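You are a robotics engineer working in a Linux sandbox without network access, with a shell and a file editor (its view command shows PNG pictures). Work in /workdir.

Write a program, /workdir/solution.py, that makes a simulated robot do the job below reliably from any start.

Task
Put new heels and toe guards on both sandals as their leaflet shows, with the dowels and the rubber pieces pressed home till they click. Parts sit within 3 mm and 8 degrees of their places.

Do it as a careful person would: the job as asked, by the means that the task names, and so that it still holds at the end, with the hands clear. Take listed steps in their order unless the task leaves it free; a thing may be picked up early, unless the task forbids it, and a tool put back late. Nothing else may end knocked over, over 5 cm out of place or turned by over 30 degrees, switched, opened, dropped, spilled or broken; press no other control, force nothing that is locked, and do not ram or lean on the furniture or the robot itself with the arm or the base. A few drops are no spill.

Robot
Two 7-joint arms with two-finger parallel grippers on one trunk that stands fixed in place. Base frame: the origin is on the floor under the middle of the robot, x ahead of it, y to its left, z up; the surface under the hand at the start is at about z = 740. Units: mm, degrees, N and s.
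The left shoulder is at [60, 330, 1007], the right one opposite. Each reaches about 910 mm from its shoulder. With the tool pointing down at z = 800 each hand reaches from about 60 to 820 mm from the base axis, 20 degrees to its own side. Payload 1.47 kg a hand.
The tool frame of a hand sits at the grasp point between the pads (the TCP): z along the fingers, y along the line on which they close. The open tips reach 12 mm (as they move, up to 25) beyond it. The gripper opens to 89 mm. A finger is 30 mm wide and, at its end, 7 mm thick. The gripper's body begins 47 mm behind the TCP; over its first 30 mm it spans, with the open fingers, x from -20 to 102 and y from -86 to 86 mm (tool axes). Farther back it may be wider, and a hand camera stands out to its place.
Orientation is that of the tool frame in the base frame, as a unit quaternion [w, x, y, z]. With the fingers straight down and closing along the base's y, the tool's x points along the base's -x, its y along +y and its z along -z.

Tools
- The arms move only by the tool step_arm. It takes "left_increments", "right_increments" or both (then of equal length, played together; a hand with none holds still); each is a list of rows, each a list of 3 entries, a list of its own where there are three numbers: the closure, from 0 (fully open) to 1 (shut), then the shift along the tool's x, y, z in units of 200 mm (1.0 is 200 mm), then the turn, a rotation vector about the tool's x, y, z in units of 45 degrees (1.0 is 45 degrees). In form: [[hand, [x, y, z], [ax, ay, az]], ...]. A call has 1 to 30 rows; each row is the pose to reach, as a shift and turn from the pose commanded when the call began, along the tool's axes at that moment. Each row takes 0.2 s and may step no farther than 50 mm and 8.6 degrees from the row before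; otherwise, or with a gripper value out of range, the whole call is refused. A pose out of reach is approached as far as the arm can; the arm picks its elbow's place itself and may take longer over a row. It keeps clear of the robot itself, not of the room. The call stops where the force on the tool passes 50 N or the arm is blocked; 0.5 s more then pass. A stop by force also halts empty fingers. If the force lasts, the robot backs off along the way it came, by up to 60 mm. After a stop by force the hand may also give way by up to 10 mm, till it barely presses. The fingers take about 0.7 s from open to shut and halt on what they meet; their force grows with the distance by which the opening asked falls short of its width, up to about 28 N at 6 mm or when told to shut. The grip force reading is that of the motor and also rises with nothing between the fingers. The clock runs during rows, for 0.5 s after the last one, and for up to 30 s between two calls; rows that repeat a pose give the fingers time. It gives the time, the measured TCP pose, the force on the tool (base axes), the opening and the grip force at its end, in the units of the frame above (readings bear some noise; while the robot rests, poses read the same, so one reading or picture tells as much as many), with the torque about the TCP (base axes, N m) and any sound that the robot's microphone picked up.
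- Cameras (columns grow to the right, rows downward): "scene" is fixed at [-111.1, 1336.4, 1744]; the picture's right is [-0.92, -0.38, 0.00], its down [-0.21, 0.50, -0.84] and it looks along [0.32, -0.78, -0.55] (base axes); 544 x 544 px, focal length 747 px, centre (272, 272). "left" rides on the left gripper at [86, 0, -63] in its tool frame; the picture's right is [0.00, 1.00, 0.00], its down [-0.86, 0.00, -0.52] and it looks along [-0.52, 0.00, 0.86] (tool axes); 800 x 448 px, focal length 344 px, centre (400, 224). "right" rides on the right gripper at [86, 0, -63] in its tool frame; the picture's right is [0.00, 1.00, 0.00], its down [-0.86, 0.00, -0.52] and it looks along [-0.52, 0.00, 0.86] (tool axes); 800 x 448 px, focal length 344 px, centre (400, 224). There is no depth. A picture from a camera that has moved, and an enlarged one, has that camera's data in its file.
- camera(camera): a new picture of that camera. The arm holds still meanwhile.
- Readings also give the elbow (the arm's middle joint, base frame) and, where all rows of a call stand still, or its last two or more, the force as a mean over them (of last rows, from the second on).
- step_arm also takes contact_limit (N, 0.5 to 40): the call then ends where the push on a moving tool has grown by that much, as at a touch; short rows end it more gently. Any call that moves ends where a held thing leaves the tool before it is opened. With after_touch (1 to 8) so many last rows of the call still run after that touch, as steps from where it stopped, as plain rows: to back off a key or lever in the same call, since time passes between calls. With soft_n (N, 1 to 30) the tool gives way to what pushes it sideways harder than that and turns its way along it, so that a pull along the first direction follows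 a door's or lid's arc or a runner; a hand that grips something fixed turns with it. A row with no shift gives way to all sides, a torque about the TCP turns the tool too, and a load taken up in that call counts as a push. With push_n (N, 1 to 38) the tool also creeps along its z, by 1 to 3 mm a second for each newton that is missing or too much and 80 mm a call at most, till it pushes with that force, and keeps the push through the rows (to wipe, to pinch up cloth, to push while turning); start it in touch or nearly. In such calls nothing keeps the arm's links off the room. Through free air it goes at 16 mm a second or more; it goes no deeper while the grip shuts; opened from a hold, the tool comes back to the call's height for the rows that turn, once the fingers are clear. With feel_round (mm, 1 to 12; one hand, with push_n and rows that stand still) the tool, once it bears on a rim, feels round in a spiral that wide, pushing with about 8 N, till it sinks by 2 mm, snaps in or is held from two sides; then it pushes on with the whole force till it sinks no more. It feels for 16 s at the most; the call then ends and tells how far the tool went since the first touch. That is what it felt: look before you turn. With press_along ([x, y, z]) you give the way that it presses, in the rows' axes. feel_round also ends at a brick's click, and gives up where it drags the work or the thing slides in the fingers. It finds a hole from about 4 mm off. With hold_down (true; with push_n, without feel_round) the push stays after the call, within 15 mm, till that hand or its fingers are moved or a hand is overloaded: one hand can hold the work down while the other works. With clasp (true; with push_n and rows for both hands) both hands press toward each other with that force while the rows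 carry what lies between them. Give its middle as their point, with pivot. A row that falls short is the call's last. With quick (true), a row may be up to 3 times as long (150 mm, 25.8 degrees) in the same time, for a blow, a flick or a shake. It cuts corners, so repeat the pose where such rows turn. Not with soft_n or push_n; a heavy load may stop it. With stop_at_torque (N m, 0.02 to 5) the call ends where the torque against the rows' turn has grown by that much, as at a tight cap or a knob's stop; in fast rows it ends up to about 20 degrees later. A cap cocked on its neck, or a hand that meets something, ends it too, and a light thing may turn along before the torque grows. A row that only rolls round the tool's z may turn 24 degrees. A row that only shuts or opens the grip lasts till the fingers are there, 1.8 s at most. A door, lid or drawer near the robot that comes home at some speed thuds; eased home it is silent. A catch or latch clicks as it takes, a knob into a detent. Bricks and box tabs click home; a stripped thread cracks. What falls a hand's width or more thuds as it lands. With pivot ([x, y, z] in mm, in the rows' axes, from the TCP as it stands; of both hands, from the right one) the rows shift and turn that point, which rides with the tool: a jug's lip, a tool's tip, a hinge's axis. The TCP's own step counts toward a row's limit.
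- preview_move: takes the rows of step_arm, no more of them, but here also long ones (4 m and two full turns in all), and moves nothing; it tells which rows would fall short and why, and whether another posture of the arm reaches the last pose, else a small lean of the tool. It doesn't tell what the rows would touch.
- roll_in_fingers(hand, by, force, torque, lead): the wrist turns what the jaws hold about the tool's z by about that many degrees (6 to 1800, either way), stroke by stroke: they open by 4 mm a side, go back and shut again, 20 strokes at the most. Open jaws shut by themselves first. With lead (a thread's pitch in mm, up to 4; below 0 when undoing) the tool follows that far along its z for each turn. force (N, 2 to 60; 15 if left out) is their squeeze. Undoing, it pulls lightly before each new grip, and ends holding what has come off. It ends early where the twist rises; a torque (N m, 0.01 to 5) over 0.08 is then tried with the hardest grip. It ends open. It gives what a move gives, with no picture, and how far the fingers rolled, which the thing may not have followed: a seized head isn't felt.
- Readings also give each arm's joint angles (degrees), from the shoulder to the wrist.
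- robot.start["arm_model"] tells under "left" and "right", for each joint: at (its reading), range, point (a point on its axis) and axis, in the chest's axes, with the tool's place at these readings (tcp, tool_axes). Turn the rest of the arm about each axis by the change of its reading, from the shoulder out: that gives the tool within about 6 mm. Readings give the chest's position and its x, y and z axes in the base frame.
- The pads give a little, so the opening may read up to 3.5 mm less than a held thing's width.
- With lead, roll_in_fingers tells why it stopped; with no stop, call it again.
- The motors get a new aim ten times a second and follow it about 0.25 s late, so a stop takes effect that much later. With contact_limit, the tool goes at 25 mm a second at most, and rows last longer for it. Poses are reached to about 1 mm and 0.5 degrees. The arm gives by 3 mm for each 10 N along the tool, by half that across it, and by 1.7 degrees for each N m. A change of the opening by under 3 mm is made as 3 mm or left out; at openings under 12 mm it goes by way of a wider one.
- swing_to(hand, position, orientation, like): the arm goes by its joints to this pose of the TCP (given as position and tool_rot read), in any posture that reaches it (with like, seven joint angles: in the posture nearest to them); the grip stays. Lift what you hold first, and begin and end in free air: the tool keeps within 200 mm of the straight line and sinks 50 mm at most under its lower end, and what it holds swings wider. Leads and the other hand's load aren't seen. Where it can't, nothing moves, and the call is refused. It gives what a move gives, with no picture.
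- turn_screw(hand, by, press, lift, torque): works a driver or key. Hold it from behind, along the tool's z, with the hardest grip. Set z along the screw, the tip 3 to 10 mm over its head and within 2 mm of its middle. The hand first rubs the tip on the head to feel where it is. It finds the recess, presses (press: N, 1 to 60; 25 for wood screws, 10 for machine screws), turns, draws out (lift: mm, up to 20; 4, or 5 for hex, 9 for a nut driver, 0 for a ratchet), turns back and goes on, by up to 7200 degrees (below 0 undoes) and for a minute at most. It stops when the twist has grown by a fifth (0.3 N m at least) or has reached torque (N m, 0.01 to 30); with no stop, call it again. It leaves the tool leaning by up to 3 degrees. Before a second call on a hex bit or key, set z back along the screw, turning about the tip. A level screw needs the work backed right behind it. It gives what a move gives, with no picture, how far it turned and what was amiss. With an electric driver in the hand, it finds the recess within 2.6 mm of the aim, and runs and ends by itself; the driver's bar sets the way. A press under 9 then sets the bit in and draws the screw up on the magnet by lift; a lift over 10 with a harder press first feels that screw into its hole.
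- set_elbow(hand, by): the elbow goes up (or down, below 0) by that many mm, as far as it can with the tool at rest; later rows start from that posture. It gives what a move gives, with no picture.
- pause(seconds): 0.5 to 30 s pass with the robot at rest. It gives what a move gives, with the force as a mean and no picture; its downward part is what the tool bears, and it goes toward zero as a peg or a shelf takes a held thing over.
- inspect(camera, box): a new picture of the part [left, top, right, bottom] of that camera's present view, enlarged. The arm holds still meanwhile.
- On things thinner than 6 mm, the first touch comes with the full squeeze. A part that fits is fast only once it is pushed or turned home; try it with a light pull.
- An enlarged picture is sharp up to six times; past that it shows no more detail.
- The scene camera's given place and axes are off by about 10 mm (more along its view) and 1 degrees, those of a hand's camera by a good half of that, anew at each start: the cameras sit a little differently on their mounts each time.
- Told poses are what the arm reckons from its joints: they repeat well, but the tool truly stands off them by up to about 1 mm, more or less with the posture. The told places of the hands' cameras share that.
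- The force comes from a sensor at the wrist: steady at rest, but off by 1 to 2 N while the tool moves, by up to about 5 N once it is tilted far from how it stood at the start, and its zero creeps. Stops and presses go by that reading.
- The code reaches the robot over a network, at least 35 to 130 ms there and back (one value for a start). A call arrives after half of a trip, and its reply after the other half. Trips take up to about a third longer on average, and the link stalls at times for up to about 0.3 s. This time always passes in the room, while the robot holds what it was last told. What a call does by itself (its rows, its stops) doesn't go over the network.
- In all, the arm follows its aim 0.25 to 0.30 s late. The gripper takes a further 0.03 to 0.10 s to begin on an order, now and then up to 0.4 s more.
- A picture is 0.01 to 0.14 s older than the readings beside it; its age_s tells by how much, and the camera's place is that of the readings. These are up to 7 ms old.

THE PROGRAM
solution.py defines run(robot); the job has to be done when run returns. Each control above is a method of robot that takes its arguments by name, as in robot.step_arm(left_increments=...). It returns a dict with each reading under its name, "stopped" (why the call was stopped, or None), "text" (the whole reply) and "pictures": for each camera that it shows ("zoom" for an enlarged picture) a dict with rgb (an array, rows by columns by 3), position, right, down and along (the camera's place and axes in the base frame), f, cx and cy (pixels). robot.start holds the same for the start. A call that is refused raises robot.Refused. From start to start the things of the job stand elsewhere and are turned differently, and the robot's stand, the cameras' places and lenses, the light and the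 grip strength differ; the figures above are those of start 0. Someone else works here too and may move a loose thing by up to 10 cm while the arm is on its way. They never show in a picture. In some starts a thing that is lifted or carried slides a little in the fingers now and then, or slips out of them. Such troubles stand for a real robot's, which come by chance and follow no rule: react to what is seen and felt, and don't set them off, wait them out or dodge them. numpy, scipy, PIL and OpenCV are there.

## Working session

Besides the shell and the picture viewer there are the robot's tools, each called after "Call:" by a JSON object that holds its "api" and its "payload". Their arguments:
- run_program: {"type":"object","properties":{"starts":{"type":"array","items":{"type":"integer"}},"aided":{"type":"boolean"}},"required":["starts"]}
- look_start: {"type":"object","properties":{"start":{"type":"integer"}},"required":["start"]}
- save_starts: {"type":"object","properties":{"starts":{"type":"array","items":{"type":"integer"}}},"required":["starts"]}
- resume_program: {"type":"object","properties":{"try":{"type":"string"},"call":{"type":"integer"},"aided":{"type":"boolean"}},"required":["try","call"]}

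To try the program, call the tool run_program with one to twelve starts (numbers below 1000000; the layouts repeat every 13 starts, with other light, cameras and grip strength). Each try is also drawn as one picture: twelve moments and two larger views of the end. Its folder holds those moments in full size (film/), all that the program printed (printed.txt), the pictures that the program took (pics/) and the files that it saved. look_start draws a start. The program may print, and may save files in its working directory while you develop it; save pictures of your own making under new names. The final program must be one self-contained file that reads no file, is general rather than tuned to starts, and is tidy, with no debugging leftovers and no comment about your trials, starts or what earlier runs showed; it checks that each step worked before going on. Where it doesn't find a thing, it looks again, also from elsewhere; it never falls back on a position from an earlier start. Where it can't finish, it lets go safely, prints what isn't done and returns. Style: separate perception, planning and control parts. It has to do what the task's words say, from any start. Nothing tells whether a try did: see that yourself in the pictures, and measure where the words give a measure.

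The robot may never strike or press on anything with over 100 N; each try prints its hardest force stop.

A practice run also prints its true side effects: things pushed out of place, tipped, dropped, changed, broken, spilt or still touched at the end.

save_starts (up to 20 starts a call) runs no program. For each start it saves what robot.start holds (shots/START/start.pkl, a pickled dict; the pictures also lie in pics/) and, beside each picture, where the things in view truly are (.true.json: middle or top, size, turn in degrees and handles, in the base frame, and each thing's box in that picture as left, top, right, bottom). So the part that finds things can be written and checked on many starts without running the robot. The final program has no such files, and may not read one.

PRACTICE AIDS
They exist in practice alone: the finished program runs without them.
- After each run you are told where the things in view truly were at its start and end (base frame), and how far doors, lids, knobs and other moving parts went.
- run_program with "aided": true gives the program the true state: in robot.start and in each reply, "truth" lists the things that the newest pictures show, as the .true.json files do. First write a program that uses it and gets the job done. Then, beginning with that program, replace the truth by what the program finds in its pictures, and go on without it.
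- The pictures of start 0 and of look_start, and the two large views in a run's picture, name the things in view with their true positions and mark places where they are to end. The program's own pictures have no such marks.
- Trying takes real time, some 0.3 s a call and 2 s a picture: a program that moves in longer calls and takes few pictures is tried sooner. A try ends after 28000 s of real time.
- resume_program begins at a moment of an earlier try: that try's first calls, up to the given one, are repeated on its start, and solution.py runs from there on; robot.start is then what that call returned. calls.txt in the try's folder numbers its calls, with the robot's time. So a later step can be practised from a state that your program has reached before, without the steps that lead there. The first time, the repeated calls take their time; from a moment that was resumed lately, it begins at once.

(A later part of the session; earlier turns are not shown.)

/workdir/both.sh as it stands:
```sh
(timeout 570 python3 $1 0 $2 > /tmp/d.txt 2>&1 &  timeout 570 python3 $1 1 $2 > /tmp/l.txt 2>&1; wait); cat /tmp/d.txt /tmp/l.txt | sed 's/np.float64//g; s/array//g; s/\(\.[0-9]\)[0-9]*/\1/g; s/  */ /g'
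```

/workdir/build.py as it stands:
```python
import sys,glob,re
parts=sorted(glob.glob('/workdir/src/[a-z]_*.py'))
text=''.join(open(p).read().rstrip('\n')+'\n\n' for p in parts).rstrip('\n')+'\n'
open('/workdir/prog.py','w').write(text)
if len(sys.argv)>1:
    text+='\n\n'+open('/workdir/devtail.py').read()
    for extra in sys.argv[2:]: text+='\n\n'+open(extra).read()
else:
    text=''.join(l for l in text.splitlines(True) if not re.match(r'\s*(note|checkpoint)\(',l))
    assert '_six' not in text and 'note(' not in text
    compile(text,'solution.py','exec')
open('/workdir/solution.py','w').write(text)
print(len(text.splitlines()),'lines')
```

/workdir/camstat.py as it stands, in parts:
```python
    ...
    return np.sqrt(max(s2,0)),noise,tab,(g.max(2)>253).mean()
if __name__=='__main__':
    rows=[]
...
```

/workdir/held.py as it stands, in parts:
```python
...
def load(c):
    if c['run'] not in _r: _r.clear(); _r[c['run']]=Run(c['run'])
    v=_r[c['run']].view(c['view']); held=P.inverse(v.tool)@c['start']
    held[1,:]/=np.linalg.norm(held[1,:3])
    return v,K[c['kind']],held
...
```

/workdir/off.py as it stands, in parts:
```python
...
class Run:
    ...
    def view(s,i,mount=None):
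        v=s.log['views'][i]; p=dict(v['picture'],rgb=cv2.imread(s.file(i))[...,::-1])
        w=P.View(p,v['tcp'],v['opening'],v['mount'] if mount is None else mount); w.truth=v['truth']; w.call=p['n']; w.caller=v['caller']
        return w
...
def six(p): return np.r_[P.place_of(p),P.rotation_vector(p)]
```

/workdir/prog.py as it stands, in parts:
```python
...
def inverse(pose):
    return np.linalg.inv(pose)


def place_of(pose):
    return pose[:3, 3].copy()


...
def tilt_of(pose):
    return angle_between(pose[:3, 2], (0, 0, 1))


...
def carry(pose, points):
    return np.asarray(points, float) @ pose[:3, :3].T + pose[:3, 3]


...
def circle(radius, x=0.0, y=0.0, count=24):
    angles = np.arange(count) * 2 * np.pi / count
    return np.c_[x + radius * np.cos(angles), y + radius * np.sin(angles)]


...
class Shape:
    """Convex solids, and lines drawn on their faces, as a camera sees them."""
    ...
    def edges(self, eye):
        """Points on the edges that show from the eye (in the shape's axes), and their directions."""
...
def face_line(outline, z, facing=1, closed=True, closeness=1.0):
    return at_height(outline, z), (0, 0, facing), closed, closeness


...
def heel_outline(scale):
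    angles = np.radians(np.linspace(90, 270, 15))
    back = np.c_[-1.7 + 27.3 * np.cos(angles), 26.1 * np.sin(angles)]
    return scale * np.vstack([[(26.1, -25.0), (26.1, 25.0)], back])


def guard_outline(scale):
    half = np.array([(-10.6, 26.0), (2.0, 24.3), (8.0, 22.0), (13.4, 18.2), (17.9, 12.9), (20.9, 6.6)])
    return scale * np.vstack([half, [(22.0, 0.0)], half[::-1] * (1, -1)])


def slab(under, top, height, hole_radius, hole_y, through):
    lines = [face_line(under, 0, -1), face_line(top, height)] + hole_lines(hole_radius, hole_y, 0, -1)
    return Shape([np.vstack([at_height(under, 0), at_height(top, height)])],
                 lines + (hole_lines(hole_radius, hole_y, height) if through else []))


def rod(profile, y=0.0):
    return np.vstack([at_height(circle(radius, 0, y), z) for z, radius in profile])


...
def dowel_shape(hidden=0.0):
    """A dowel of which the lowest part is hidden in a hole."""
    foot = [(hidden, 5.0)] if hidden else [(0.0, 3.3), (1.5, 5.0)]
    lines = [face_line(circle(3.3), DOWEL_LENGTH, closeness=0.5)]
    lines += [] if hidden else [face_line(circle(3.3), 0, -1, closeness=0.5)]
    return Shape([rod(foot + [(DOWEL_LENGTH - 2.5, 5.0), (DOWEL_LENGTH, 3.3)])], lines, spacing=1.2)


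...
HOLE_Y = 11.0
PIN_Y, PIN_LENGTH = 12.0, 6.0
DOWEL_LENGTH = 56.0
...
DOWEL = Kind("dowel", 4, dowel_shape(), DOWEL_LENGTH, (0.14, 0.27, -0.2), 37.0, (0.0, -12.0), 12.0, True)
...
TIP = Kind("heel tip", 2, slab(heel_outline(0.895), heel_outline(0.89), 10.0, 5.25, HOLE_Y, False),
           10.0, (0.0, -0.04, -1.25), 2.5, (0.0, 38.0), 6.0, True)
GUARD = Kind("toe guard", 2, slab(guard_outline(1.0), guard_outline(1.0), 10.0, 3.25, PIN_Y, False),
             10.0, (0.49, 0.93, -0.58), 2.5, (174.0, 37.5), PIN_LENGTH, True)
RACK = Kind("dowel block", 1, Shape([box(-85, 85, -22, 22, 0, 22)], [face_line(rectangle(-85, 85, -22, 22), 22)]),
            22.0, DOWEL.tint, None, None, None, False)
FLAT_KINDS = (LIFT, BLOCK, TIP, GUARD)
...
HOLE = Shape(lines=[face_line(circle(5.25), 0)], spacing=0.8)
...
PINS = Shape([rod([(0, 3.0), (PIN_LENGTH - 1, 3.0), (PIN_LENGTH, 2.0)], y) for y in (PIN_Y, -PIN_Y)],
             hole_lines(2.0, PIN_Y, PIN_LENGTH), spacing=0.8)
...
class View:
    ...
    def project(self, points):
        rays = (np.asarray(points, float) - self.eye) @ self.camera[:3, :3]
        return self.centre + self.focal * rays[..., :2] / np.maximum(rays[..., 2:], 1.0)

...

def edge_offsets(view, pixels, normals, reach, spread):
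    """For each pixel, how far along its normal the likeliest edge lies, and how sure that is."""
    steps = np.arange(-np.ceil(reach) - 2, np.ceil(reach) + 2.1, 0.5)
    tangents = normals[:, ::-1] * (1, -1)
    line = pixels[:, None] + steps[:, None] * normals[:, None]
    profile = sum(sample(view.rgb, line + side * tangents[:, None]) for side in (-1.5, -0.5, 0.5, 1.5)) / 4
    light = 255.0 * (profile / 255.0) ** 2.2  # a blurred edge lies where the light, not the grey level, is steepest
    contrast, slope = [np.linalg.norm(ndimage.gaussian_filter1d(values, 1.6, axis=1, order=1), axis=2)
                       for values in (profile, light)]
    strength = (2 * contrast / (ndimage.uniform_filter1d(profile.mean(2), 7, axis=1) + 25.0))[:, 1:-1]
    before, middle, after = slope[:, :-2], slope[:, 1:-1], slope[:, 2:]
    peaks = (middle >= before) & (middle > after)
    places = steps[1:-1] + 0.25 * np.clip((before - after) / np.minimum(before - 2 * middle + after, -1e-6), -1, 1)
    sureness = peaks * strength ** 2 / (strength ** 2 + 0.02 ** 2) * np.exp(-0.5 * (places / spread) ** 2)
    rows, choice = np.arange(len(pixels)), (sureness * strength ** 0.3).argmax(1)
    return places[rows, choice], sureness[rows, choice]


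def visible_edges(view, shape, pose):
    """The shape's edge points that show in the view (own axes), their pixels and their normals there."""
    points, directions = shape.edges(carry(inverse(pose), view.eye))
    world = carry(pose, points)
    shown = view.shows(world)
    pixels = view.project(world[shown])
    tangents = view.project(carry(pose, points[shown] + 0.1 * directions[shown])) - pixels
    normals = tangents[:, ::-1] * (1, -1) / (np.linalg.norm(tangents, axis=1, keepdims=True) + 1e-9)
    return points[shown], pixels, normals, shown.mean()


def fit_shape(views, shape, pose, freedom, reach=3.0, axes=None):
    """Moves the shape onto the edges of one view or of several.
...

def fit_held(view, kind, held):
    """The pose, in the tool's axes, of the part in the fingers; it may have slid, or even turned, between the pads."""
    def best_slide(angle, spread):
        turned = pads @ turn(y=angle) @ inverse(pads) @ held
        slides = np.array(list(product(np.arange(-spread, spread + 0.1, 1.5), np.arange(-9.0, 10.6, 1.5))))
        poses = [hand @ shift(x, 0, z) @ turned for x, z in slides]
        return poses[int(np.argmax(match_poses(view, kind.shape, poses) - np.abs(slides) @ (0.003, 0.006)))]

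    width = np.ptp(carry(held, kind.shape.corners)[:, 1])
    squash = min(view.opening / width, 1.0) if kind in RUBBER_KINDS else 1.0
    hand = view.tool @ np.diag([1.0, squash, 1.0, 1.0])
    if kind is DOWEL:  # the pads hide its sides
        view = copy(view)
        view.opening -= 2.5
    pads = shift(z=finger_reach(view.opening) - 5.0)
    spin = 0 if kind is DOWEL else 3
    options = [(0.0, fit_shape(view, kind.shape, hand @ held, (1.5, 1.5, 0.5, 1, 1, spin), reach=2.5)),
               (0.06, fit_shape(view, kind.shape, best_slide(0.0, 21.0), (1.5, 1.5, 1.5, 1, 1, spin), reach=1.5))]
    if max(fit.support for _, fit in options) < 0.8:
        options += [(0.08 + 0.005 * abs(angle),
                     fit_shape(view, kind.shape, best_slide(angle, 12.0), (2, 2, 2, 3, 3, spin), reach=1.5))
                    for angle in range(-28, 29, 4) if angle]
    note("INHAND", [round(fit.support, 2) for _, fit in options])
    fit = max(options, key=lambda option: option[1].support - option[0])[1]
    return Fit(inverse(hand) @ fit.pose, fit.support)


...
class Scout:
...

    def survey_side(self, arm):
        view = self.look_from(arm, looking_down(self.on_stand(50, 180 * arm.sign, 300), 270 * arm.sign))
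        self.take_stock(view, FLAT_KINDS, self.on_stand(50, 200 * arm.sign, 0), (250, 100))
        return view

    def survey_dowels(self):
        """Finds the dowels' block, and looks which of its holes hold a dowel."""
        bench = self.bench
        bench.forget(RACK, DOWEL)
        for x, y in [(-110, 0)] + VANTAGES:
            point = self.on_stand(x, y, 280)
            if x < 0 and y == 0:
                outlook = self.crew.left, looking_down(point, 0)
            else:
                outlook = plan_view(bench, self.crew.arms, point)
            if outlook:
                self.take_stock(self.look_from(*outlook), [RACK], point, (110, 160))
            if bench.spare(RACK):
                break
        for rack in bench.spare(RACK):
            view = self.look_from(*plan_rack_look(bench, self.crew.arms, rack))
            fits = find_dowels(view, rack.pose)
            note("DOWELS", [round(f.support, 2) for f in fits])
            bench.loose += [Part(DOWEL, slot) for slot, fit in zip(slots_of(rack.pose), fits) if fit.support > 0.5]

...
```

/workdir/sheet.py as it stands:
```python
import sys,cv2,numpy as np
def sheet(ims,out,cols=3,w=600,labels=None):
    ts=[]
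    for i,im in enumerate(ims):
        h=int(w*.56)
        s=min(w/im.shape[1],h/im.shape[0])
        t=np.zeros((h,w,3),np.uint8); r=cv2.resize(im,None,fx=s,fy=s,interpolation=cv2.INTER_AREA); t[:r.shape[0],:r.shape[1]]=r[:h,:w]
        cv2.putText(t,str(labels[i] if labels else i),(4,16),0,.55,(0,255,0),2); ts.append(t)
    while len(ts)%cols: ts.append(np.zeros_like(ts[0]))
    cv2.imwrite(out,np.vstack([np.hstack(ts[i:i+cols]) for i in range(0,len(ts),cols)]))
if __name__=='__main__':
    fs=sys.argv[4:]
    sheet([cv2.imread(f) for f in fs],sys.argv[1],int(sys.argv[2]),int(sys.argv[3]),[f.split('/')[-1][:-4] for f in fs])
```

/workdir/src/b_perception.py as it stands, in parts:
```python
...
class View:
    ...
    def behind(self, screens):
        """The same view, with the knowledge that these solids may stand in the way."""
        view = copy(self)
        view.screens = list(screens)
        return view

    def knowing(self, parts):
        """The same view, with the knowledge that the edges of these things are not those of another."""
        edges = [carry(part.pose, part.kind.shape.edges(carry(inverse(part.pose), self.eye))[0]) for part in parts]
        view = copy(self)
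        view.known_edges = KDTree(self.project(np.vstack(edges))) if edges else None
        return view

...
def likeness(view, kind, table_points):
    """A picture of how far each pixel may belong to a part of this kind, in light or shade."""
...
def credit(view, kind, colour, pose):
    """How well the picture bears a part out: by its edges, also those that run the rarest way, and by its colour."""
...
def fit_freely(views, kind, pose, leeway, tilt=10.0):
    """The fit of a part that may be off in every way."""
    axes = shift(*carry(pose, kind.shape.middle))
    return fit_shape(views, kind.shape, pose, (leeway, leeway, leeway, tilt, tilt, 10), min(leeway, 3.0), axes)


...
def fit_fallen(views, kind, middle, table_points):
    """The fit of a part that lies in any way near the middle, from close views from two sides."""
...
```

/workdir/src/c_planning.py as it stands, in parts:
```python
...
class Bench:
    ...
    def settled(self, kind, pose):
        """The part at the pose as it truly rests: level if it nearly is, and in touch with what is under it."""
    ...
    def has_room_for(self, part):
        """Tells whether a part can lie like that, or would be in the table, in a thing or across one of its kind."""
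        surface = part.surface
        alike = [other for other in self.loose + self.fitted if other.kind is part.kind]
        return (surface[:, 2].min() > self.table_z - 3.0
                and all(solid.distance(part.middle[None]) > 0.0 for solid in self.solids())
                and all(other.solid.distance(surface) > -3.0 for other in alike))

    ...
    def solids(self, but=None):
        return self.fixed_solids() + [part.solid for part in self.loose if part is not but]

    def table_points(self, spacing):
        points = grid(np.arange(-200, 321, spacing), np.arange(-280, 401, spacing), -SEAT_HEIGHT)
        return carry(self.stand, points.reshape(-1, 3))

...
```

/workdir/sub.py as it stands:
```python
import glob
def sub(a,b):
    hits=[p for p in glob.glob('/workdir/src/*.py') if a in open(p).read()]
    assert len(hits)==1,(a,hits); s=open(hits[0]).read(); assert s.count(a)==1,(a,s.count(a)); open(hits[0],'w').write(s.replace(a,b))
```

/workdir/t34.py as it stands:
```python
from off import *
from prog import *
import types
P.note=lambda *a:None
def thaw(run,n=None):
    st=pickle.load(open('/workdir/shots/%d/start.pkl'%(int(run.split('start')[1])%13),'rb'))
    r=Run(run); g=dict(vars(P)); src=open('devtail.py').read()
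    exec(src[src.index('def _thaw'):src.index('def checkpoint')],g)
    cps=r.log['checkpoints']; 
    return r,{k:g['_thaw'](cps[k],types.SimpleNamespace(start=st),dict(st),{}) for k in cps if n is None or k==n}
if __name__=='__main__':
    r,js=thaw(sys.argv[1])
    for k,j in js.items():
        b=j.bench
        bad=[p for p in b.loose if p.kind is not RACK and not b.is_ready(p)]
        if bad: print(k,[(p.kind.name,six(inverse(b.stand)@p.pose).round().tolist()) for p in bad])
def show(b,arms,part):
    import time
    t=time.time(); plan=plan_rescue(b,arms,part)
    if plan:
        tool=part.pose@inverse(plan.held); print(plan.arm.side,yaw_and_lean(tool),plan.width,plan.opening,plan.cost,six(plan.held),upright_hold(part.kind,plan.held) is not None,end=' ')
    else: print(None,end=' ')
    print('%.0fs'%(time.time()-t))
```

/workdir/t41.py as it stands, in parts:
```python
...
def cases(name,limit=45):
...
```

```bash
cd /workdir && cat > t50.py <<'EOF'
from off import *
from prog import *
import collections,re
src=open('old/final_037.py').read(); g=dict(vars(P)); exec(src[src.index('def edge_offsets'):src.index('def visible_edges')],g)
OLD,NEW=g['edge_offsets'],P.edge_offsets
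SH={k.name:k.shape for k in (DOWEL,RACK)+FLAT_KINDS}; SH.update(hole=HOLE,pins=PINS,**{'dowel%d'%h:dowel_shape(float(h)) for h in (12,17,20,50)})
def blurred(rgb,s): 
    return np.float32(255*cv2.GaussianBlur((rgb/255)**2.2,(0,0),s)**(1/2.2)+np.random.default_rng(0).normal(0,1.2,rgb.shape)).clip(0,255)
if __name__=='__main__':
    res=collections.defaultdict(list)
    for s in list(range(200,212))[int(sys.argv[1])::2]:
        r=Run('027_start%d'%s); best={}
        for f in r.log['fits']:
            c=r.log['views'][f['view']]['caller']; c=[x for x in c if x in('take','line_up','attempt','survey_side','survey_dowels','review')]
            if not c or f['support']<.6 or len(f['px'])<8: continue
            key=(f['view'],c[-1],tuple((place_of(f['pose'])/15).round()),f['caller']=='fit_held')
            if key not in best or f['support']>best[key]['support']: best[key]=f
        for key,f in best.items():
            v=r.view(f['view'])
            def miss(n):
                px=v.project(carry(f['pose'],SH[n].edges(carry(inverse(f['pose']),v.eye))[0])); return KDTree(px).query(f['px'])[0].mean()
            n=min(SH,key=miss)
            if miss(n)>.1: continue
            if n=='dowel' and key[3]: v.opening-=2.5
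            base=v.rgb; out=[]
            for rgb in (base,blurred(base,0.9)):
                v.rgb=rgb
                for e in (OLD,NEW):
                    P.edge_offsets=e; q=fit_shape(v,SH[n],f['pose'],f['freedom'],2.0); d=six(inverse(f['pose'])@q.pose)
                    out+=[q.support,np.hypot(*d[:2]),d[2]]
            res[(key[1]+('/held' if key[3] else ''),n)].append(out)
    pickle.dump(dict(res),open('/tmp/r%s.pkl'%sys.argv[1],'wb'))
EOF
bash both.sh t50.py; python3 - <<'EOF'
import pickle,numpy as np
a,b=[pickle.load(open('/tmp/r%d.pkl'%i,'rb')) for i in (0,1)]
print('%-34s n | sup med/min: old new oldblur newblur | shift new(med,max) dz | blurshift old new'%'')
for k in sorted(set(a)|set(b)):
    x=np.array(a.get(k,[])+b.get(k,[]))
    if len(x)<6: continue
    print('%-32s %3d'%(' '.join(k),len(x)),' '.join('%.2f/%.2f'%(np.median(x[:,i]),x[:,i].min()) for i in (0,3,6,9)),'| %.2f %.2f %+.2f | %.2f %.2f'%(np.median(x[:,4]),x[:,4].max(),np.median(x[:,5]-x[:,2]),np.percentile(x[:,7],90),np.percentile(x[:,10],90)))
EOF
```

```text
Traceback (most recent call last):
 File "/workdir/t50.py", line 12, in <module>
 r=Run('027_start%d'%s); best={}
 File "/workdir/off.py", line 9, in __init__
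 s.d=d=glob.glob(f'/workdir/runs/{d}')[0]; s.log=pickle.load(open(d+'/log.pkl','rb'))
 ~~~~~~~~~~~^^^^^^^^^^^^^^^^^^^^^^^^^
EOFError: Ran out of input
Traceback (most recent call last):
 File "/workdir/t50.py", line 12, in <module>
 r=Run('027_start%d'%s); best={}
 File "/workdir/off.py", line 9, in __init__
 s.d=d=glob.glob(f'/workdir/runs/{d}')[0]; s.log=pickle.load(open(d+'/log.pkl','rb'))
 ~~~~~~~~~~~^^^^^^^^^^^^^^^^^^^^^^^^^
EOFError: Ran out of inputTraceback (most recent call last):
  File "<stdin>", line 2, in <module>
FileNotFoundError: [Errno 2] No such file or directory: '/tmp/r0.pkl'
```

```bash
cd /workdir && ls -l runs/02[3457]*/log.pkl runs/031*/log.pkl | awk '{sub("runs/","",$9); sub("/log.pkl","",$9); printf "%s:%dM ",$9,$5/1e6}'; df -h /workdir | tail -1
```

```text
023_start10:3M 023_start14:2M 023_start15:2M 023_start16:3M 023_start17:5M 023_start18:2M 023_start19:2M 023_start20:2M 023_start21:2M 023_start22:2M 023_start4:3M 023_start6:2M 024_start11:0M 024_start2:0M 024_start3:0M 024_start5:0M 024_start6:0M 024_start8:0M 025_start11:12M 025_start2:8M 025_start3:8M 025_start5:5M 025_start6:5M 025_start8:10M 027_start200:2M 027_start201:2M 027_start202:3M 027_start203:2M 027_start204:2M 027_start205:36M 027_start206:2M 027_start207:2M 027_start208:2M 027_start209:2M 027_start210:1M 027_start211:2M 031_start1:0M 031_start10:0M 031_start4:0M 031_start5:0M 031_start6:0M 031_start7:0M 031_start8:0M 031_start9:0M /dev/vda        252G  8.4G   73G  11% /
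```

```bash
cd /workdir && sed -i "s|        r=Run('027_start%d'%s); best={}|        try: r=Run('027_start%d'%s); best={}\n        except EOFError: print('skip',s); continue|" t50.py && cat > t51.py <<'EOF'
import pickle,numpy as np
a,b=[pickle.load(open('/tmp/r%d.pkl'%i,'rb')) for i in (0,1)]
print('%-34s n | sup med/min: old new oldblur newblur | shift new(med,max) dz | blurshift old new'%'')
for k in sorted(set(a)|set(b)):
    x=np.array(a.get(k,[])+b.get(k,[]))
    if len(x)<6: continue
    print('%-30s %3d'%(' '.join(k),len(x)),' '.join('%.2f/%.2f'%(np.median(x[:,i]),x[:,i].min()) for i in (0,3,6,9)),'| %.2f %.2f %+.2f | %.2f %.2f'%(np.median(x[:,4]),x[:,4].max(),np.median(x[:,5]-x[:,2]),np.percentile(x[:,7],90),np.percentile(x[:,10],90)))
EOF
bash both.sh t50.py; python3 t51.py
```

```text
skip 200
skip 202
skip 204
skip 206
skip 208
skip 210
skip 201
skip 203
skip 205
skip 207
skip 209
skip 211
                                   n | sup med/min: old new oldblur newblur | shift new(med,max) dz | blurshift old new
```

```bash
cd /workdir && python3 - <<'EOF'
import pickle,glob,os
for f in sorted(glob.glob('runs/0[23]*/log.pkl')):
    try: l=pickle.load(open(f,'rb')); ok=1
    except Exception as e: print(f[5:-8],os.path.getsize(f),repr(e)[:30],end='; ')
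EOF
echo; ls -la runs/027_start200 | head -20
```

```text
027_start200 2037969 EOFError('Ran out of input'); 027_start201 2505442 EOFError('Ran out of input'); 027_start202 3756008 EOFError('Ran out of input'); 027_start203 2637062 EOFError('Ran out of input'); 027_start204 2106257 EOFError('Ran out of input'); 027_start205 36622482 EOFError('Ran out of input'); 027_start206 2107121 EOFError('Ran out of input'); 027_start207 2507893 EOFError('Ran out of input'); 027_start208 2106796 EOFError('Ran out of input'); 027_start209 2040102 EOFError('Ran out of input'); 027_start210 1976195 EOFError('Ran out of input'); 027_start211 2108720 EOFError('Ran out of input'); 
total 3324
drwxr-xr-x   4 agent agent    4096 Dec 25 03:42 .
drwxr-xr-x 169 agent agent    4096 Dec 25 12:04 ..
-rw-r--r--   1 agent agent    6526 Jan  1  1970 calls.txt
drwxr-xr-x   2 agent agent    4096 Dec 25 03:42 film
-rw-r--r--   1 agent agent 1183382 Jan  1  1970 film.png
-rw-r--r--   1 agent agent 2037969 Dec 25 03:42 log.pkl
drwxr-xr-x   2 agent agent    4096 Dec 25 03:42 pics
-rw-r--r--   1 agent agent     502 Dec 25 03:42 printed.txt
-rw-r--r--   1 agent agent  113726 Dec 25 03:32 solution.py
-rw-r--r--   1 agent agent   32416 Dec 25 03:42 trace.txt
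```

```bash
cd /workdir && sed -i "s|list(range(200,212))|[4,6,10,14,15,16,17,18,19,20,21,22]|; s|027_start|023_start|" t50.py && bash both.sh t50.py; python3 t51.py
```

```text
Traceback (most recent call last):
 File "/workdir/t50.py", line 23, in <module>
 n=min(SH,key=miss)
 File "/workdir/t50.py", line 22, in miss
 px=v.project(carry(f['pose'],SH[n].edges(carry(inverse(f['pose']),v.eye))[0])); return KDTree(px).query(f['px'])[0].mean()
 ~~~~~~~~~~~^^^^^^^^^^^^^^^^^^^^^^^^^^^^^^^^^
 File "/workdir/prog.py", line 273, in edges
 return np.vstack([p for p, _ in seen]), np.vstack([d for _, d in seen])
 ~~~~~~~~~^^^^^^^^^^^^^^^^^^^^^^
ValueError: need at least one to concatenate
Traceback (most recent call last):
 File "/workdir/t50.py", line 23, in <module>
 n=min(SH,key=miss)
 File "/workdir/t50.py", line 22, in miss
 px=v.project(carry(f['pose'],SH[n].edges(carry(inverse(f['pose']),v.eye))[0])); return KDTree(px).query(f['px'])[0].mean()
 ~~~~~~~~~~~^^^^^^^^^^^^^^^^^^^^^^^^^^^^^^^^^
 File "/workdir/prog.py", line 273, in edges
 return np.vstack([p for p, _ in seen]), np.vstack([d for _, d in seen])
 ~~~~~~~~~^^^^^^^^^^^^^^^^^^^^^^
ValueError: need at least one to concatenate
                                   n | sup med/min: old new oldblur newblur | shift new(med,max) dz | blurshift old new
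```

```bash
cd /workdir && python3 - <<'EOF'
s=open('t50.py').read()
s=s.replace("            def miss(n):\n","            def miss(n):\n                if n=='hole' and key[1]!='line_up': return 99\n                if n=='hole' and key[3]: return 99\n")
open('t50.py','w').write(s)
EOF
bash both.sh t50.py; python3 t51.py
```

```text
                                   n | sup med/min: old new oldblur newblur | shift new(med,max) dz | blurshift old new
attempt dowel                   18 0.63/0.56 0.64/0.44 0.59/0.38 0.61/0.46 | 1.56 3.70 -0.11 | 5.23 2.50
attempt dowel block             25 0.60/0.42 0.59/0.42 0.55/0.41 0.55/0.41 | 0.21 0.80 +0.00 | 0.59 0.77
attempt dowel12                 48 0.85/0.77 0.89/0.80 0.79/0.67 0.85/0.72 | 0.16 0.33 -0.03 | 0.21 0.28
attempt heel block              33 0.86/0.60 0.87/0.60 0.81/0.52 0.83/0.51 | 0.16 3.29 +0.08 | 0.40 0.34
attempt heel lift               31 0.80/0.54 0.79/0.50 0.74/0.46 0.76/0.44 | 0.10 0.47 -0.16 | 0.23 0.31
attempt heel tip               148 0.70/0.50 0.68/0.41 0.65/0.45 0.65/0.31 | 0.85 9.77 +0.20 | 3.37 3.43
attempt toe guard               50 0.89/0.53 0.84/0.52 0.85/0.50 0.80/0.50 | 0.19 0.66 +0.00 | 0.30 0.58
attempt/held toe guard           7 0.83/0.76 0.81/0.72 0.80/0.73 0.79/0.70 | 0.13 0.37 -0.01 | 0.38 0.30
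line_up dowel                  100 0.75/0.57 0.76/0.55 0.68/0.51 0.72/0.53 | 0.45 3.51 +0.12 | 1.44 1.14
line_up dowel12                 48 0.84/0.72 0.85/0.74 0.75/0.65 0.79/0.64 | 0.07 0.26 -0.08 | 0.37 0.25
line_up dowel20                 46 0.83/0.73 0.83/0.71 0.75/0.65 0.76/0.59 | 0.18 0.58 -0.04 | 0.43 0.43
line_up dowel50                 46 0.76/0.60 0.76/0.60 0.63/0.53 0.65/0.56 | 0.05 0.13 -0.11 | 0.14 0.09
line_up heel block              25 0.89/0.83 0.88/0.77 0.83/0.76 0.85/0.78 | 0.11 1.46 +0.02 | 0.29 0.30
line_up heel lift               25 0.88/0.82 0.88/0.83 0.80/0.72 0.84/0.79 | 0.08 2.31 -0.02 | 0.23 0.17
line_up heel tip                47 0.85/0.62 0.84/0.64 0.82/0.60 0.80/0.60 | 0.35 3.19 +0.34 | 0.50 0.66
line_up hole                    50 0.89/0.68 0.99/0.98 0.61/0.43 0.98/0.95 | 0.04 0.13 +0.00 | 0.12 0.08
line_up pins                    30 0.84/0.70 0.83/0.73 0.73/0.59 0.73/0.61 | 0.04 0.08 +0.00 | 0.25 0.08
line_up toe guard               34 0.85/0.64 0.82/0.60 0.80/0.58 0.76/0.53 | 0.25 0.84 +0.05 | 0.78 0.69
line_up/held dowel              50 0.87/0.73 0.89/0.75 0.79/0.64 0.83/0.71 | 0.11 0.22 +0.05 | 0.46 0.16
line_up/held heel block         20 0.89/0.83 0.89/0.85 0.83/0.76 0.86/0.78 | 0.11 0.28 +0.01 | 0.26 0.17
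line_up/held heel lift          24 0.88/0.82 0.88/0.83 0.81/0.72 0.84/0.79 | 0.07 0.29 -0.02 | 0.26 0.19
line_up/held heel tip           39 0.86/0.74 0.85/0.76 0.82/0.66 0.81/0.68 | 0.31 0.56 +0.29 | 0.42 0.44
line_up/held toe guard          28 0.85/0.75 0.81/0.70 0.81/0.73 0.77/0.66 | 0.26 0.82 -0.00 | 0.34 0.39
survey_dowels dowel block       21 0.84/0.60 0.83/0.56 0.81/0.59 0.79/0.56 | 0.08 0.63 +0.00 | 0.29 0.60
survey_dowels dowel17           51 0.80/0.69 0.82/0.76 0.72/0.60 0.75/0.68 | 0.27 0.54 +0.03 | 0.44 0.47
survey_side heel block          24 0.89/0.80 0.93/0.80 0.79/0.68 0.88/0.73 | 0.08 0.18 +0.00 | 0.17 0.12
survey_side heel lift           28 0.90/0.60 0.91/0.61 0.82/0.58 0.86/0.59 | 0.03 0.24 +0.00 | 0.17 0.12
survey_side heel tip            24 0.91/0.60 0.86/0.60 0.82/0.59 0.80/0.61 | 0.11 0.39 +0.00 | 0.34 0.31
survey_side toe guard           49 0.75/0.60 0.73/0.59 0.72/0.56 0.72/0.56 | 0.25 0.58 +0.00 | 0.31 0.39
take dowel17                    48 0.79/0.69 0.80/0.70 0.72/0.54 0.76/0.64 | 0.16 0.47 +0.00 | 0.32 0.38
take heel block                 26 0.92/0.89 0.92/0.86 0.85/0.78 0.91/0.83 | 0.03 0.11 +0.00 | 0.10 0.08
take heel lift                  45 0.84/0.60 0.84/0.57 0.74/0.54 0.75/0.48 | 0.04 0.67 +0.00 | 0.13 0.14
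take heel tip                   60 0.83/0.71 0.80/0.68 0.77/0.60 0.77/0.59 | 0.07 0.24 +0.00 | 0.12 0.17
take toe guard                  61 0.81/0.67 0.79/0.64 0.79/0.56 0.78/0.60 | 0.13 0.21 +0.00 | 0.14 0.19
```

```bash
cd /workdir && cat > /tmp/e.py <<'EOF'
import sys; sys.path.insert(0,'/workdir')
from sub import sub
sub('''    light = 255.0 * (profile / 255.0) ** 2.2  # a blurred edge lies where the light, not the grey level, is steepest
''','''    level = profile.mean(1, keepdims=True) + 1.0
    light = level * (profile / level) ** 2.2  # a blurred edge lies where the light, not the grey level, is steepest
''')
EOF
python3 /tmp/e.py && python3 build.py && bash both.sh t50.py; python3 t51.py | grep -E 'tip|guard|hole|held|survey|pins' | grep -v '^attempt heel tip'; python3 - <<'EOF'
import json,glob
s={}
for f in glob.glob('/workdir/shots/50*/pics/*.true.json'):
    d=json.load(open(f)); d=d if isinstance(d,list) else d.get('things',d)
    for t in d:
        if isinstance(t,dict) and t.get('name','').startswith(('heel','toe')): s.setdefault(t['name'],set()).add(tuple(t['size']))
print(s)
EOF
```

```text
2464 lines
attempt toe guard               50 0.89/0.53 0.85/0.52 0.85/0.50 0.80/0.50 | 0.32 0.89 +0.06 | 0.30 0.60
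attempt/held toe guard           7 0.83/0.76 0.80/0.73 0.80/0.73 0.79/0.71 | 0.13 0.38 +0.00 | 0.38 0.33
line_up heel tip                47 0.85/0.62 0.84/0.63 0.82/0.60 0.80/0.60 | 0.35 3.19 +0.33 | 0.50 0.67
line_up hole                    50 0.89/0.68 0.99/0.98 0.61/0.43 0.98/0.95 | 0.04 0.12 +0.00 | 0.12 0.08
line_up pins                    30 0.84/0.70 0.85/0.74 0.73/0.59 0.74/0.62 | 0.03 0.09 +0.00 | 0.25 0.06
line_up toe guard               34 0.85/0.64 0.83/0.62 0.80/0.58 0.78/0.57 | 0.23 0.79 +0.13 | 0.78 0.70
line_up/held dowel              50 0.87/0.73 0.88/0.73 0.79/0.64 0.84/0.70 | 0.11 0.20 +0.05 | 0.46 0.13
line_up/held heel block         20 0.89/0.83 0.89/0.85 0.83/0.76 0.86/0.78 | 0.11 0.27 +0.03 | 0.26 0.17
line_up/held heel lift          24 0.88/0.82 0.88/0.84 0.81/0.72 0.85/0.79 | 0.07 0.25 -0.03 | 0.26 0.17
line_up/held heel tip           39 0.86/0.74 0.85/0.76 0.82/0.66 0.82/0.68 | 0.31 0.58 +0.29 | 0.42 0.46
line_up/held toe guard          28 0.85/0.75 0.82/0.73 0.81/0.73 0.79/0.70 | 0.30 0.94 +0.05 | 0.34 0.56
survey_dowels dowel block       21 0.84/0.60 0.83/0.58 0.81/0.59 0.80/0.57 | 0.09 0.59 +0.00 | 0.29 0.49
survey_dowels dowel17           51 0.80/0.69 0.82/0.76 0.72/0.60 0.76/0.69 | 0.26 0.57 +0.04 | 0.44 0.47
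survey_side heel block          24 0.89/0.80 0.93/0.80 0.79/0.68 0.88/0.74 | 0.08 0.15 +0.00 | 0.17 0.11
survey_side heel lift           28 0.90/0.60 0.91/0.61 0.82/0.58 0.86/0.59 | 0.03 0.26 +0.00 | 0.17 0.13
survey_side heel tip            24 0.91/0.60 0.87/0.60 0.82/0.59 0.80/0.61 | 0.11 0.39 +0.00 | 0.34 0.31
survey_side toe guard           49 0.75/0.60 0.74/0.59 0.72/0.56 0.70/0.56 | 0.23 0.58 +0.00 | 0.31 0.39
take heel tip                   60 0.83/0.71 0.80/0.68 0.77/0.60 0.77/0.59 | 0.07 0.24 +0.00 | 0.12 0.17
take toe guard                  61 0.81/0.67 0.78/0.60 0.79/0.56 0.74/0.57 | 0.13 0.22 +0.00 | 0.14 0.19
{'heel lift': {(53.0, 56.0, 8.0)}, 'heel block': {(52.0, 55.0, 30.0)}, 'heel tip': {(47.0, 50.0, 10.0)}, 'toe guard': {(52.0, 33.0, 10.0)}}
```

```bash
cd /workdir && cat > t52.py <<'EOF'
from t50 import *
def grown(kind,by,height=None):
    c=kind.shape.corners; under=c[c[:,2]==0][:,:2]; top=c[c[:,2]>0][:,:2]; m=(under.min(0)+under.max(0))/2; sz=np.ptp(under,axis=0)
    f=lambda o:(o-m)*(1+2*by/sz)+m
    return slab(f(under),f(top),height or kind.height,5.25 if kind is TIP else 3.25,HOLE_Y if kind is TIP else PIN_Y,False)
kind=(TIP,GUARD)[int(sys.argv[1])]
V=[(by,h) for by in (-.2,0,.15,.3,.45) for h in (10,)]+[(0,10.5),(.15,10.5),(0,9.5)]
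S=[grown(kind,*v) for v in V]; res=collections.defaultdict(list)
for s in [4,6,10,14,15,16,18,19]:
    r=Run('023_start%d'%s); best={}
    for f in r.log['fits']:
        c=r.log['views'][f['view']]['caller']; c=[x for x in c if x in('take','line_up','survey_side')]
        if not c or f['support']<.74 or len(f['px'])<8: continue
        key=(f['view'],c[-1],tuple((place_of(f['pose'])/15).round()))
        if key not in best or f['support']>best[key]['support']: best[key]=f
    for key,f in best.items():
        if f['pose'][2,2]<0.5 or (key[1]=='line_up' and f['caller']!='fit_held'): continue
        v=r.view(f['view'])
        if KDTree(v.project(carry(f['pose'],kind.shape.edges(carry(inverse(f['pose']),v.eye))[0]))).query(f['px'])[0].mean()>.1: continue
        for name,e in (('old',OLD),('new',NEW)):
            P.edge_offsets=e
            res[key[1],name].append([fit_shape(v,sh,f['pose'],f['freedom'],2.0).support for sh in S])
print(kind.name,V)
for k in sorted(res): print(k,len(res[k]),(100*np.mean(res[k],0)).round())
EOF
bash both.sh t52.py
```

```text
heel tip [(-0.2, 10), (0, 10), (0.1, 10), (0.3, 10), (0.4, 10), (0, 10.5), (0.1, 10.5), (0, 9.5)]
('line_up', 'new') 2 [78. 78. 77. 77. 76. 78. 78. 73.]
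('line_up', 'old') 2 [79. 79. 78. 77. 76. 80. 80. 74.]
('survey_side', 'new') 14 [79. 88. 91. 91. 87. 89. 91. 86.]
('survey_side', 'old') 14 [89. 92. 91. 86. 80. 92. 89. 92.]
('take', 'new') 18 [70. 86. 90. 87. 76. 90. 89. 78.]
('take', 'old') 18 [81. 91. 89. 80. 67. 90. 83. 87.]
toe guard [(-0.2, 10), (0, 10), (0.1, 10), (0.3, 10), (0.4, 10), (0, 10.5), (0.1, 10.5), (0, 9.5)]
('line_up', 'new') 3 [80. 80. 80. 77. 73. 83. 80. 78.]
('line_up', 'old') 3 [82. 82. 80. 77. 72. 84. 82. 80.]
('survey_side', 'new') 16 [81. 86. 87. 86. 82. 87. 87. 85.]
('survey_side', 'old') 16 [87. 90. 88. 84. 78. 89. 87. 90.]
('take', 'new') 19 [69. 82. 87. 86. 78. 84. 87. 77.]
('take', 'old') 19 [76. 88. 90. 85. 74. 88. 87. 85.]
```

```bash
cd /workdir && cat > /tmp/e.py <<'EOF'
import sys; sys.path.insert(0,'/workdir')
from sub import sub
sub('''slab(heel_outline(0.895), heel_outline(0.89), 10.0''','''slab(heel_outline(0.902), heel_outline(0.898), 10.0''')
sub('''slab(heel_outline(1.0), heel_outline(0.895), 30.0''','''slab(heel_outline(1.0), heel_outline(0.9), 30.0''')
sub('''def guard_outline(scale):
    half = np.array([(-10.6, 26.0), (2.0, 24.3), (8.0, 22.0), (13.4, 18.2), (17.9, 12.9), (20.9, 6.6)])
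    return scale * np.vstack([half, [(22.0, 0.0)], half[::-1] * (1, -1)])''','''def guard_outline():
    half = np.array([(-10.8, 26.2), (2.0, 24.5), (8.1, 22.2), (13.5, 18.4), (18.1, 13.0), (21.1, 6.7)])
    return np.vstack([half, [(22.2, 0.0)], half[::-1] * (1, -1)])''')
sub('''slab(guard_outline(1.0), guard_outline(1.0), 10.0''','''slab(guard_outline(), guard_outline(), 10.0''')
sub('''if hole.support > 0.65 and''','''if hole.support > 0.6 and''')
EOF
python3 /tmp/e.py && python3 build.py && sed -i 's/if miss(n)>.1: continue/if miss(n)>.9: continue/' t50.py && bash both.sh t50.py; python3 t51.py | grep -E 'tip|guard|block' | grep -v -E '^attempt heel tip|dowel'
```

```text
2464 lines
attempt heel block              33 0.87/0.62 0.87/0.56 0.81/0.51 0.83/0.53 | 0.08 1.72 +0.08 | 0.62 0.32
attempt toe guard               36 0.88/0.53 0.87/0.52 0.84/0.50 0.82/0.51 | 0.31 0.80 +0.00 | 1.16 0.80
line_up heel block              25 0.90/0.86 0.88/0.77 0.84/0.78 0.85/0.77 | 0.18 1.37 +0.03 | 0.40 0.38
line_up/held heel block         20 0.90/0.86 0.88/0.85 0.84/0.78 0.86/0.77 | 0.20 0.42 +0.02 | 0.35 0.33
survey_side heel block          24 0.89/0.81 0.94/0.81 0.78/0.69 0.88/0.76 | 0.05 0.19 +0.00 | 0.25 0.14
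survey_side heel tip            24 0.88/0.59 0.89/0.61 0.76/0.56 0.80/0.61 | 0.05 0.29 +0.00 | 0.79 0.27
survey_side toe guard           49 0.73/0.58 0.74/0.58 0.71/0.52 0.72/0.54 | 0.19 0.81 +0.00 | 0.52 0.49
take heel block                 26 0.92/0.85 0.94/0.90 0.82/0.70 0.92/0.85 | 0.04 0.11 +0.00 | 0.11 0.08
take heel tip                   53 0.76/0.60 0.79/0.64 0.65/0.49 0.76/0.57 | 0.07 0.18 +0.00 | 0.23 0.12
take toe guard                  55 0.81/0.70 0.80/0.69 0.78/0.63 0.78/0.60 | 0.12 0.25 +0.00 | 0.19 0.16
```

```bash
cd /workdir && cat > t53.py <<'EOF'
from t41 import *
from t50 import OLD,NEW
out=[]
names=['025_start2','025_start3','025_start5','025_start6','023_start17','023_start10','023_start16','023_start4','025_start8','025_start11'][int(sys.argv[1])::2]
t0=time.time()
for name in names:
    for c in cases(name,16):
        if time.time()-t0>500: break
        b=c['bench']; kind=c['kind']; row=[]
        for e in (OLD,NEW):
            P.edge_offsets=e
            views=[v.behind(b.solids()).knowing(b.loose+b.fitted) for v in c['views']]
            fit=fit_fallen(views,kind,c['point'],b.table_points(15.0)); part=b.settled(kind,fit.pose)
            row+=[fit.support*b.has_room_for(part),min([np.linalg.norm(t-part.middle) for t in c['truth']],default=99),tilt_of(part.pose)]
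        out.append((name,kind.name,c['sup'],*row))
pickle.dump(out,open('/tmp/x%s.pkl'%sys.argv[1],'wb'))
EOF
bash both.sh t53.py; python3 - <<'EOF'
import pickle,numpy as np
o=pickle.load(open('/tmp/x0.pkl','rb'))+pickle.load(open('/tmp/x1.pkl','rb'))
for k in sorted({r[1] for r in o}):
    R=[r for r in o if r[1]==k]
    print(k,'TRUE',' '.join('%.2f>%.2f%s'%(r[3],r[6],'' if abs(r[5]-r[8])<15 and r[7]<4 else '!(%d,%d,%d)'%(r[5],r[8],r[7])) for r in R if min(r[4],r[7])<4))
    print(k,'else',' '.join('%.2f>%.2f'%(r[3],r[6]) for r in R if min(r[4],r[7])>=4 and max(r[3],r[6])>.42))
EOF
```

```text
dowel TRUE 0.86>0.76 0.82>0.69 0.79>0.65 0.79>0.62 0.76>0.70 0.74>0.76 0.84>0.84
dowel else 0.43>0.41 0.52>0.00 0.52>0.52 0.52>0.51 0.52>0.52 0.50>0.00 0.43>0.42 0.48>0.48
heel block TRUE 0.56>0.48 0.86>0.88 0.87>0.88 0.60>0.61 0.69>0.67 0.88>0.90 0.83>0.85
heel block else 
heel lift TRUE 0.94>0.93 0.85>0.85 0.92>0.90 0.91>0.90 0.86>0.86 0.89>0.89 0.89>0.89 0.88>0.87 0.89>0.87 0.88>0.87
heel lift else 0.00>0.47 0.47>0.47
heel tip TRUE 0.92>0.93 0.83>0.79 0.94>0.94 0.94>0.92 0.86>0.88 0.71>0.81 0.81>0.79 0.66>0.68 0.83>0.81 0.88>0.88 0.83>0.80 0.82>0.76
heel tip else 0.43>0.00 0.49>0.36 0.51>0.48 0.48>0.49 0.48>0.48 0.49>0.48 0.36>0.45 0.52>0.50 0.56>0.54
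toe guard TRUE 0.84>0.86 0.90>0.90 0.86>0.83 0.86>0.87 0.85>0.86
toe guard else 0.49>0.50
```

```bash
cd /workdir && cat > t54.py <<'EOF'
from t41 import *
from t50 import OLD,NEW
import functools
def dshape(r):
    lines=[face_line(circle(3.3),DOWEL_LENGTH,closeness=.5),face_line(circle(3.3),0,-1,closeness=.5)]
    return Shape([rod([(0.,3.3),(1.5,r),(DOWEL_LENGTH-2.5,r),(DOWEL_LENGTH,3.3)])],lines,spacing=1.2)
KS=[DOWEL._replace(shape=dshape(r)) for r in (4.6,4.8,5.0,5.2)]
names=['025_start2','036_start6','035_start7','036_start15','035_start2','036_start7','035_start4','036_start20','035_start8','036_start3'][int(sys.argv[1])::2]
seen=[]
for name in names:
    for c in cases(name,14):
        if c['kind'] is not DOWEL or min([np.linalg.norm(t-c['mid']) for t in c['truth']],default=99)>4 or any(np.linalg.norm(c['mid']-s)<3 for s in seen): continue
        seen.append(c['mid']); b=c['bench']
        views=[v.behind(b.solids()).knowing(b.loose+b.fitted) for v in c['views']]
        P.edge_offsets=OLD; f0=fit_fallen(views,DOWEL,c['point'],b.table_points(15.0))
        col=[likeness(v,DOWEL,b.table_points(15.)) for v in views]; row=[]
        P.edge_offsets=NEW; f1=fit_fallen(views,DOWEL,c['point'],b.table_points(15.0))
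        for k in KS:
            p=fit_freely(views,k,f0.pose,1.0).pose
            row.append(np.mean([credit(v,k,cc,p) for v,cc in zip(views,col)]))
        t=min(c['truth'],key=lambda t:np.linalg.norm(t-c['mid']))
        print(name[2:],'z%d'%c['mid'][2],'old %d new %d'%(100*f0.support,100*f1.support),(100*np.array(row)).round(),'err',*['%.1f'%np.linalg.norm(carry(f.pose,DOWEL.shape.middle)-t) for f in (f0,f1)],flush=True)
EOF
bash both.sh t54.py
```

```text
5_start2 z744 old 85 new 76 [76. 78. 76. 74.] err 1.1 1.1
5_start7 z753 old 61 new 60 [41. 44. 38. 40.] err 2.3 3.4
5_start7 z755 old 76 new 69 [68. 69. 69. 65.] err 0.4 0.5
5_start2 z754 old 84 new 78 [81. 79. 78. 72.] err 1.3 1.4
5_start4 z755 old 85 new 74 [82. 77. 72. 66.] err 1.3 1.5
5_start4 z755 old 69 new 53 [64. 59. 51. 46.] err 1.6 1.9
5_start4 z755 old 82 new 61 [76. 66. 62. 61.] err 1.7 2.4
5_start4 z748 old 78 new 68 [61. 64. 67. 65.] err 0.4 0.9
5_start8 z748 old 76 new 69 [73. 71. 71. 61.] err 0.9 4.6
5_start8 z744 old 79 new 73 [68. 73. 74. 77.] err 1.1 1.1
5_start8 z744 old 75 new 70 [65. 68. 70. 73.] err 0.5 0.4
5_start8 z744 old 71 new 65 [68. 67. 64. 62.] err 0.7 0.6
5_start8 z744 old 89 new 88 [81. 87. 88. 84.] err 1.4 1.4
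6_start6 z754 old 74 new 68 [68. 67. 66. 70.] err 0.3 0.6
6_start6 z754 old 80 new 62 [83. 73. 61. 54.] err 1.1 2.2
6_start6 z744 old 63 new 60 [68. 63. 59. 56.] err 1.1 1.8
6_start6 z818 old 76 new 59 [67. 61. 58. 55.] err 2.2 2.2
6_start6 z744 old 71 new 65 [63. 64. 68. 70.] err 4.2 4.9
6_start15 z754 old 71 new 67 [68. 70. 69. 62.] err 1.2 1.4
6_start15 z754 old 53 new 43 [53. 51. 45. 41.] err 0.7 18.4
6_start7 z755 old 77 new 67 [69. 69. 68. 63.] err 1.9 2.2
6_start7 z755 old 74 new 60 [77. 68. 61. 56.] err 0.5 0.4
6_start7 z755 old 76 new 69 [73. 76. 65. 62.] err 0.5 2.6
6_start20 z755 old 82 new 75 [69. 76. 77. 72.] err 0.3 0.8
6_start20 z767 old 77 new 69 [68. 69. 70. 67.] err 0.6 0.7
6_start20 z843 old 84 new 83 [75. 80. 84. 82.] err 0.4 0.5
6_start20 z768 old 80 new 81 [75. 80. 81. 77.] err 0.4 0.8
6_start3 z753 old 67 new 64 [67. 65. 62. 61.] err 2.5 6.8
6_start3 z754 old 52 new 43 [49. 45. 42. 38.] err 1.0 20.2
```

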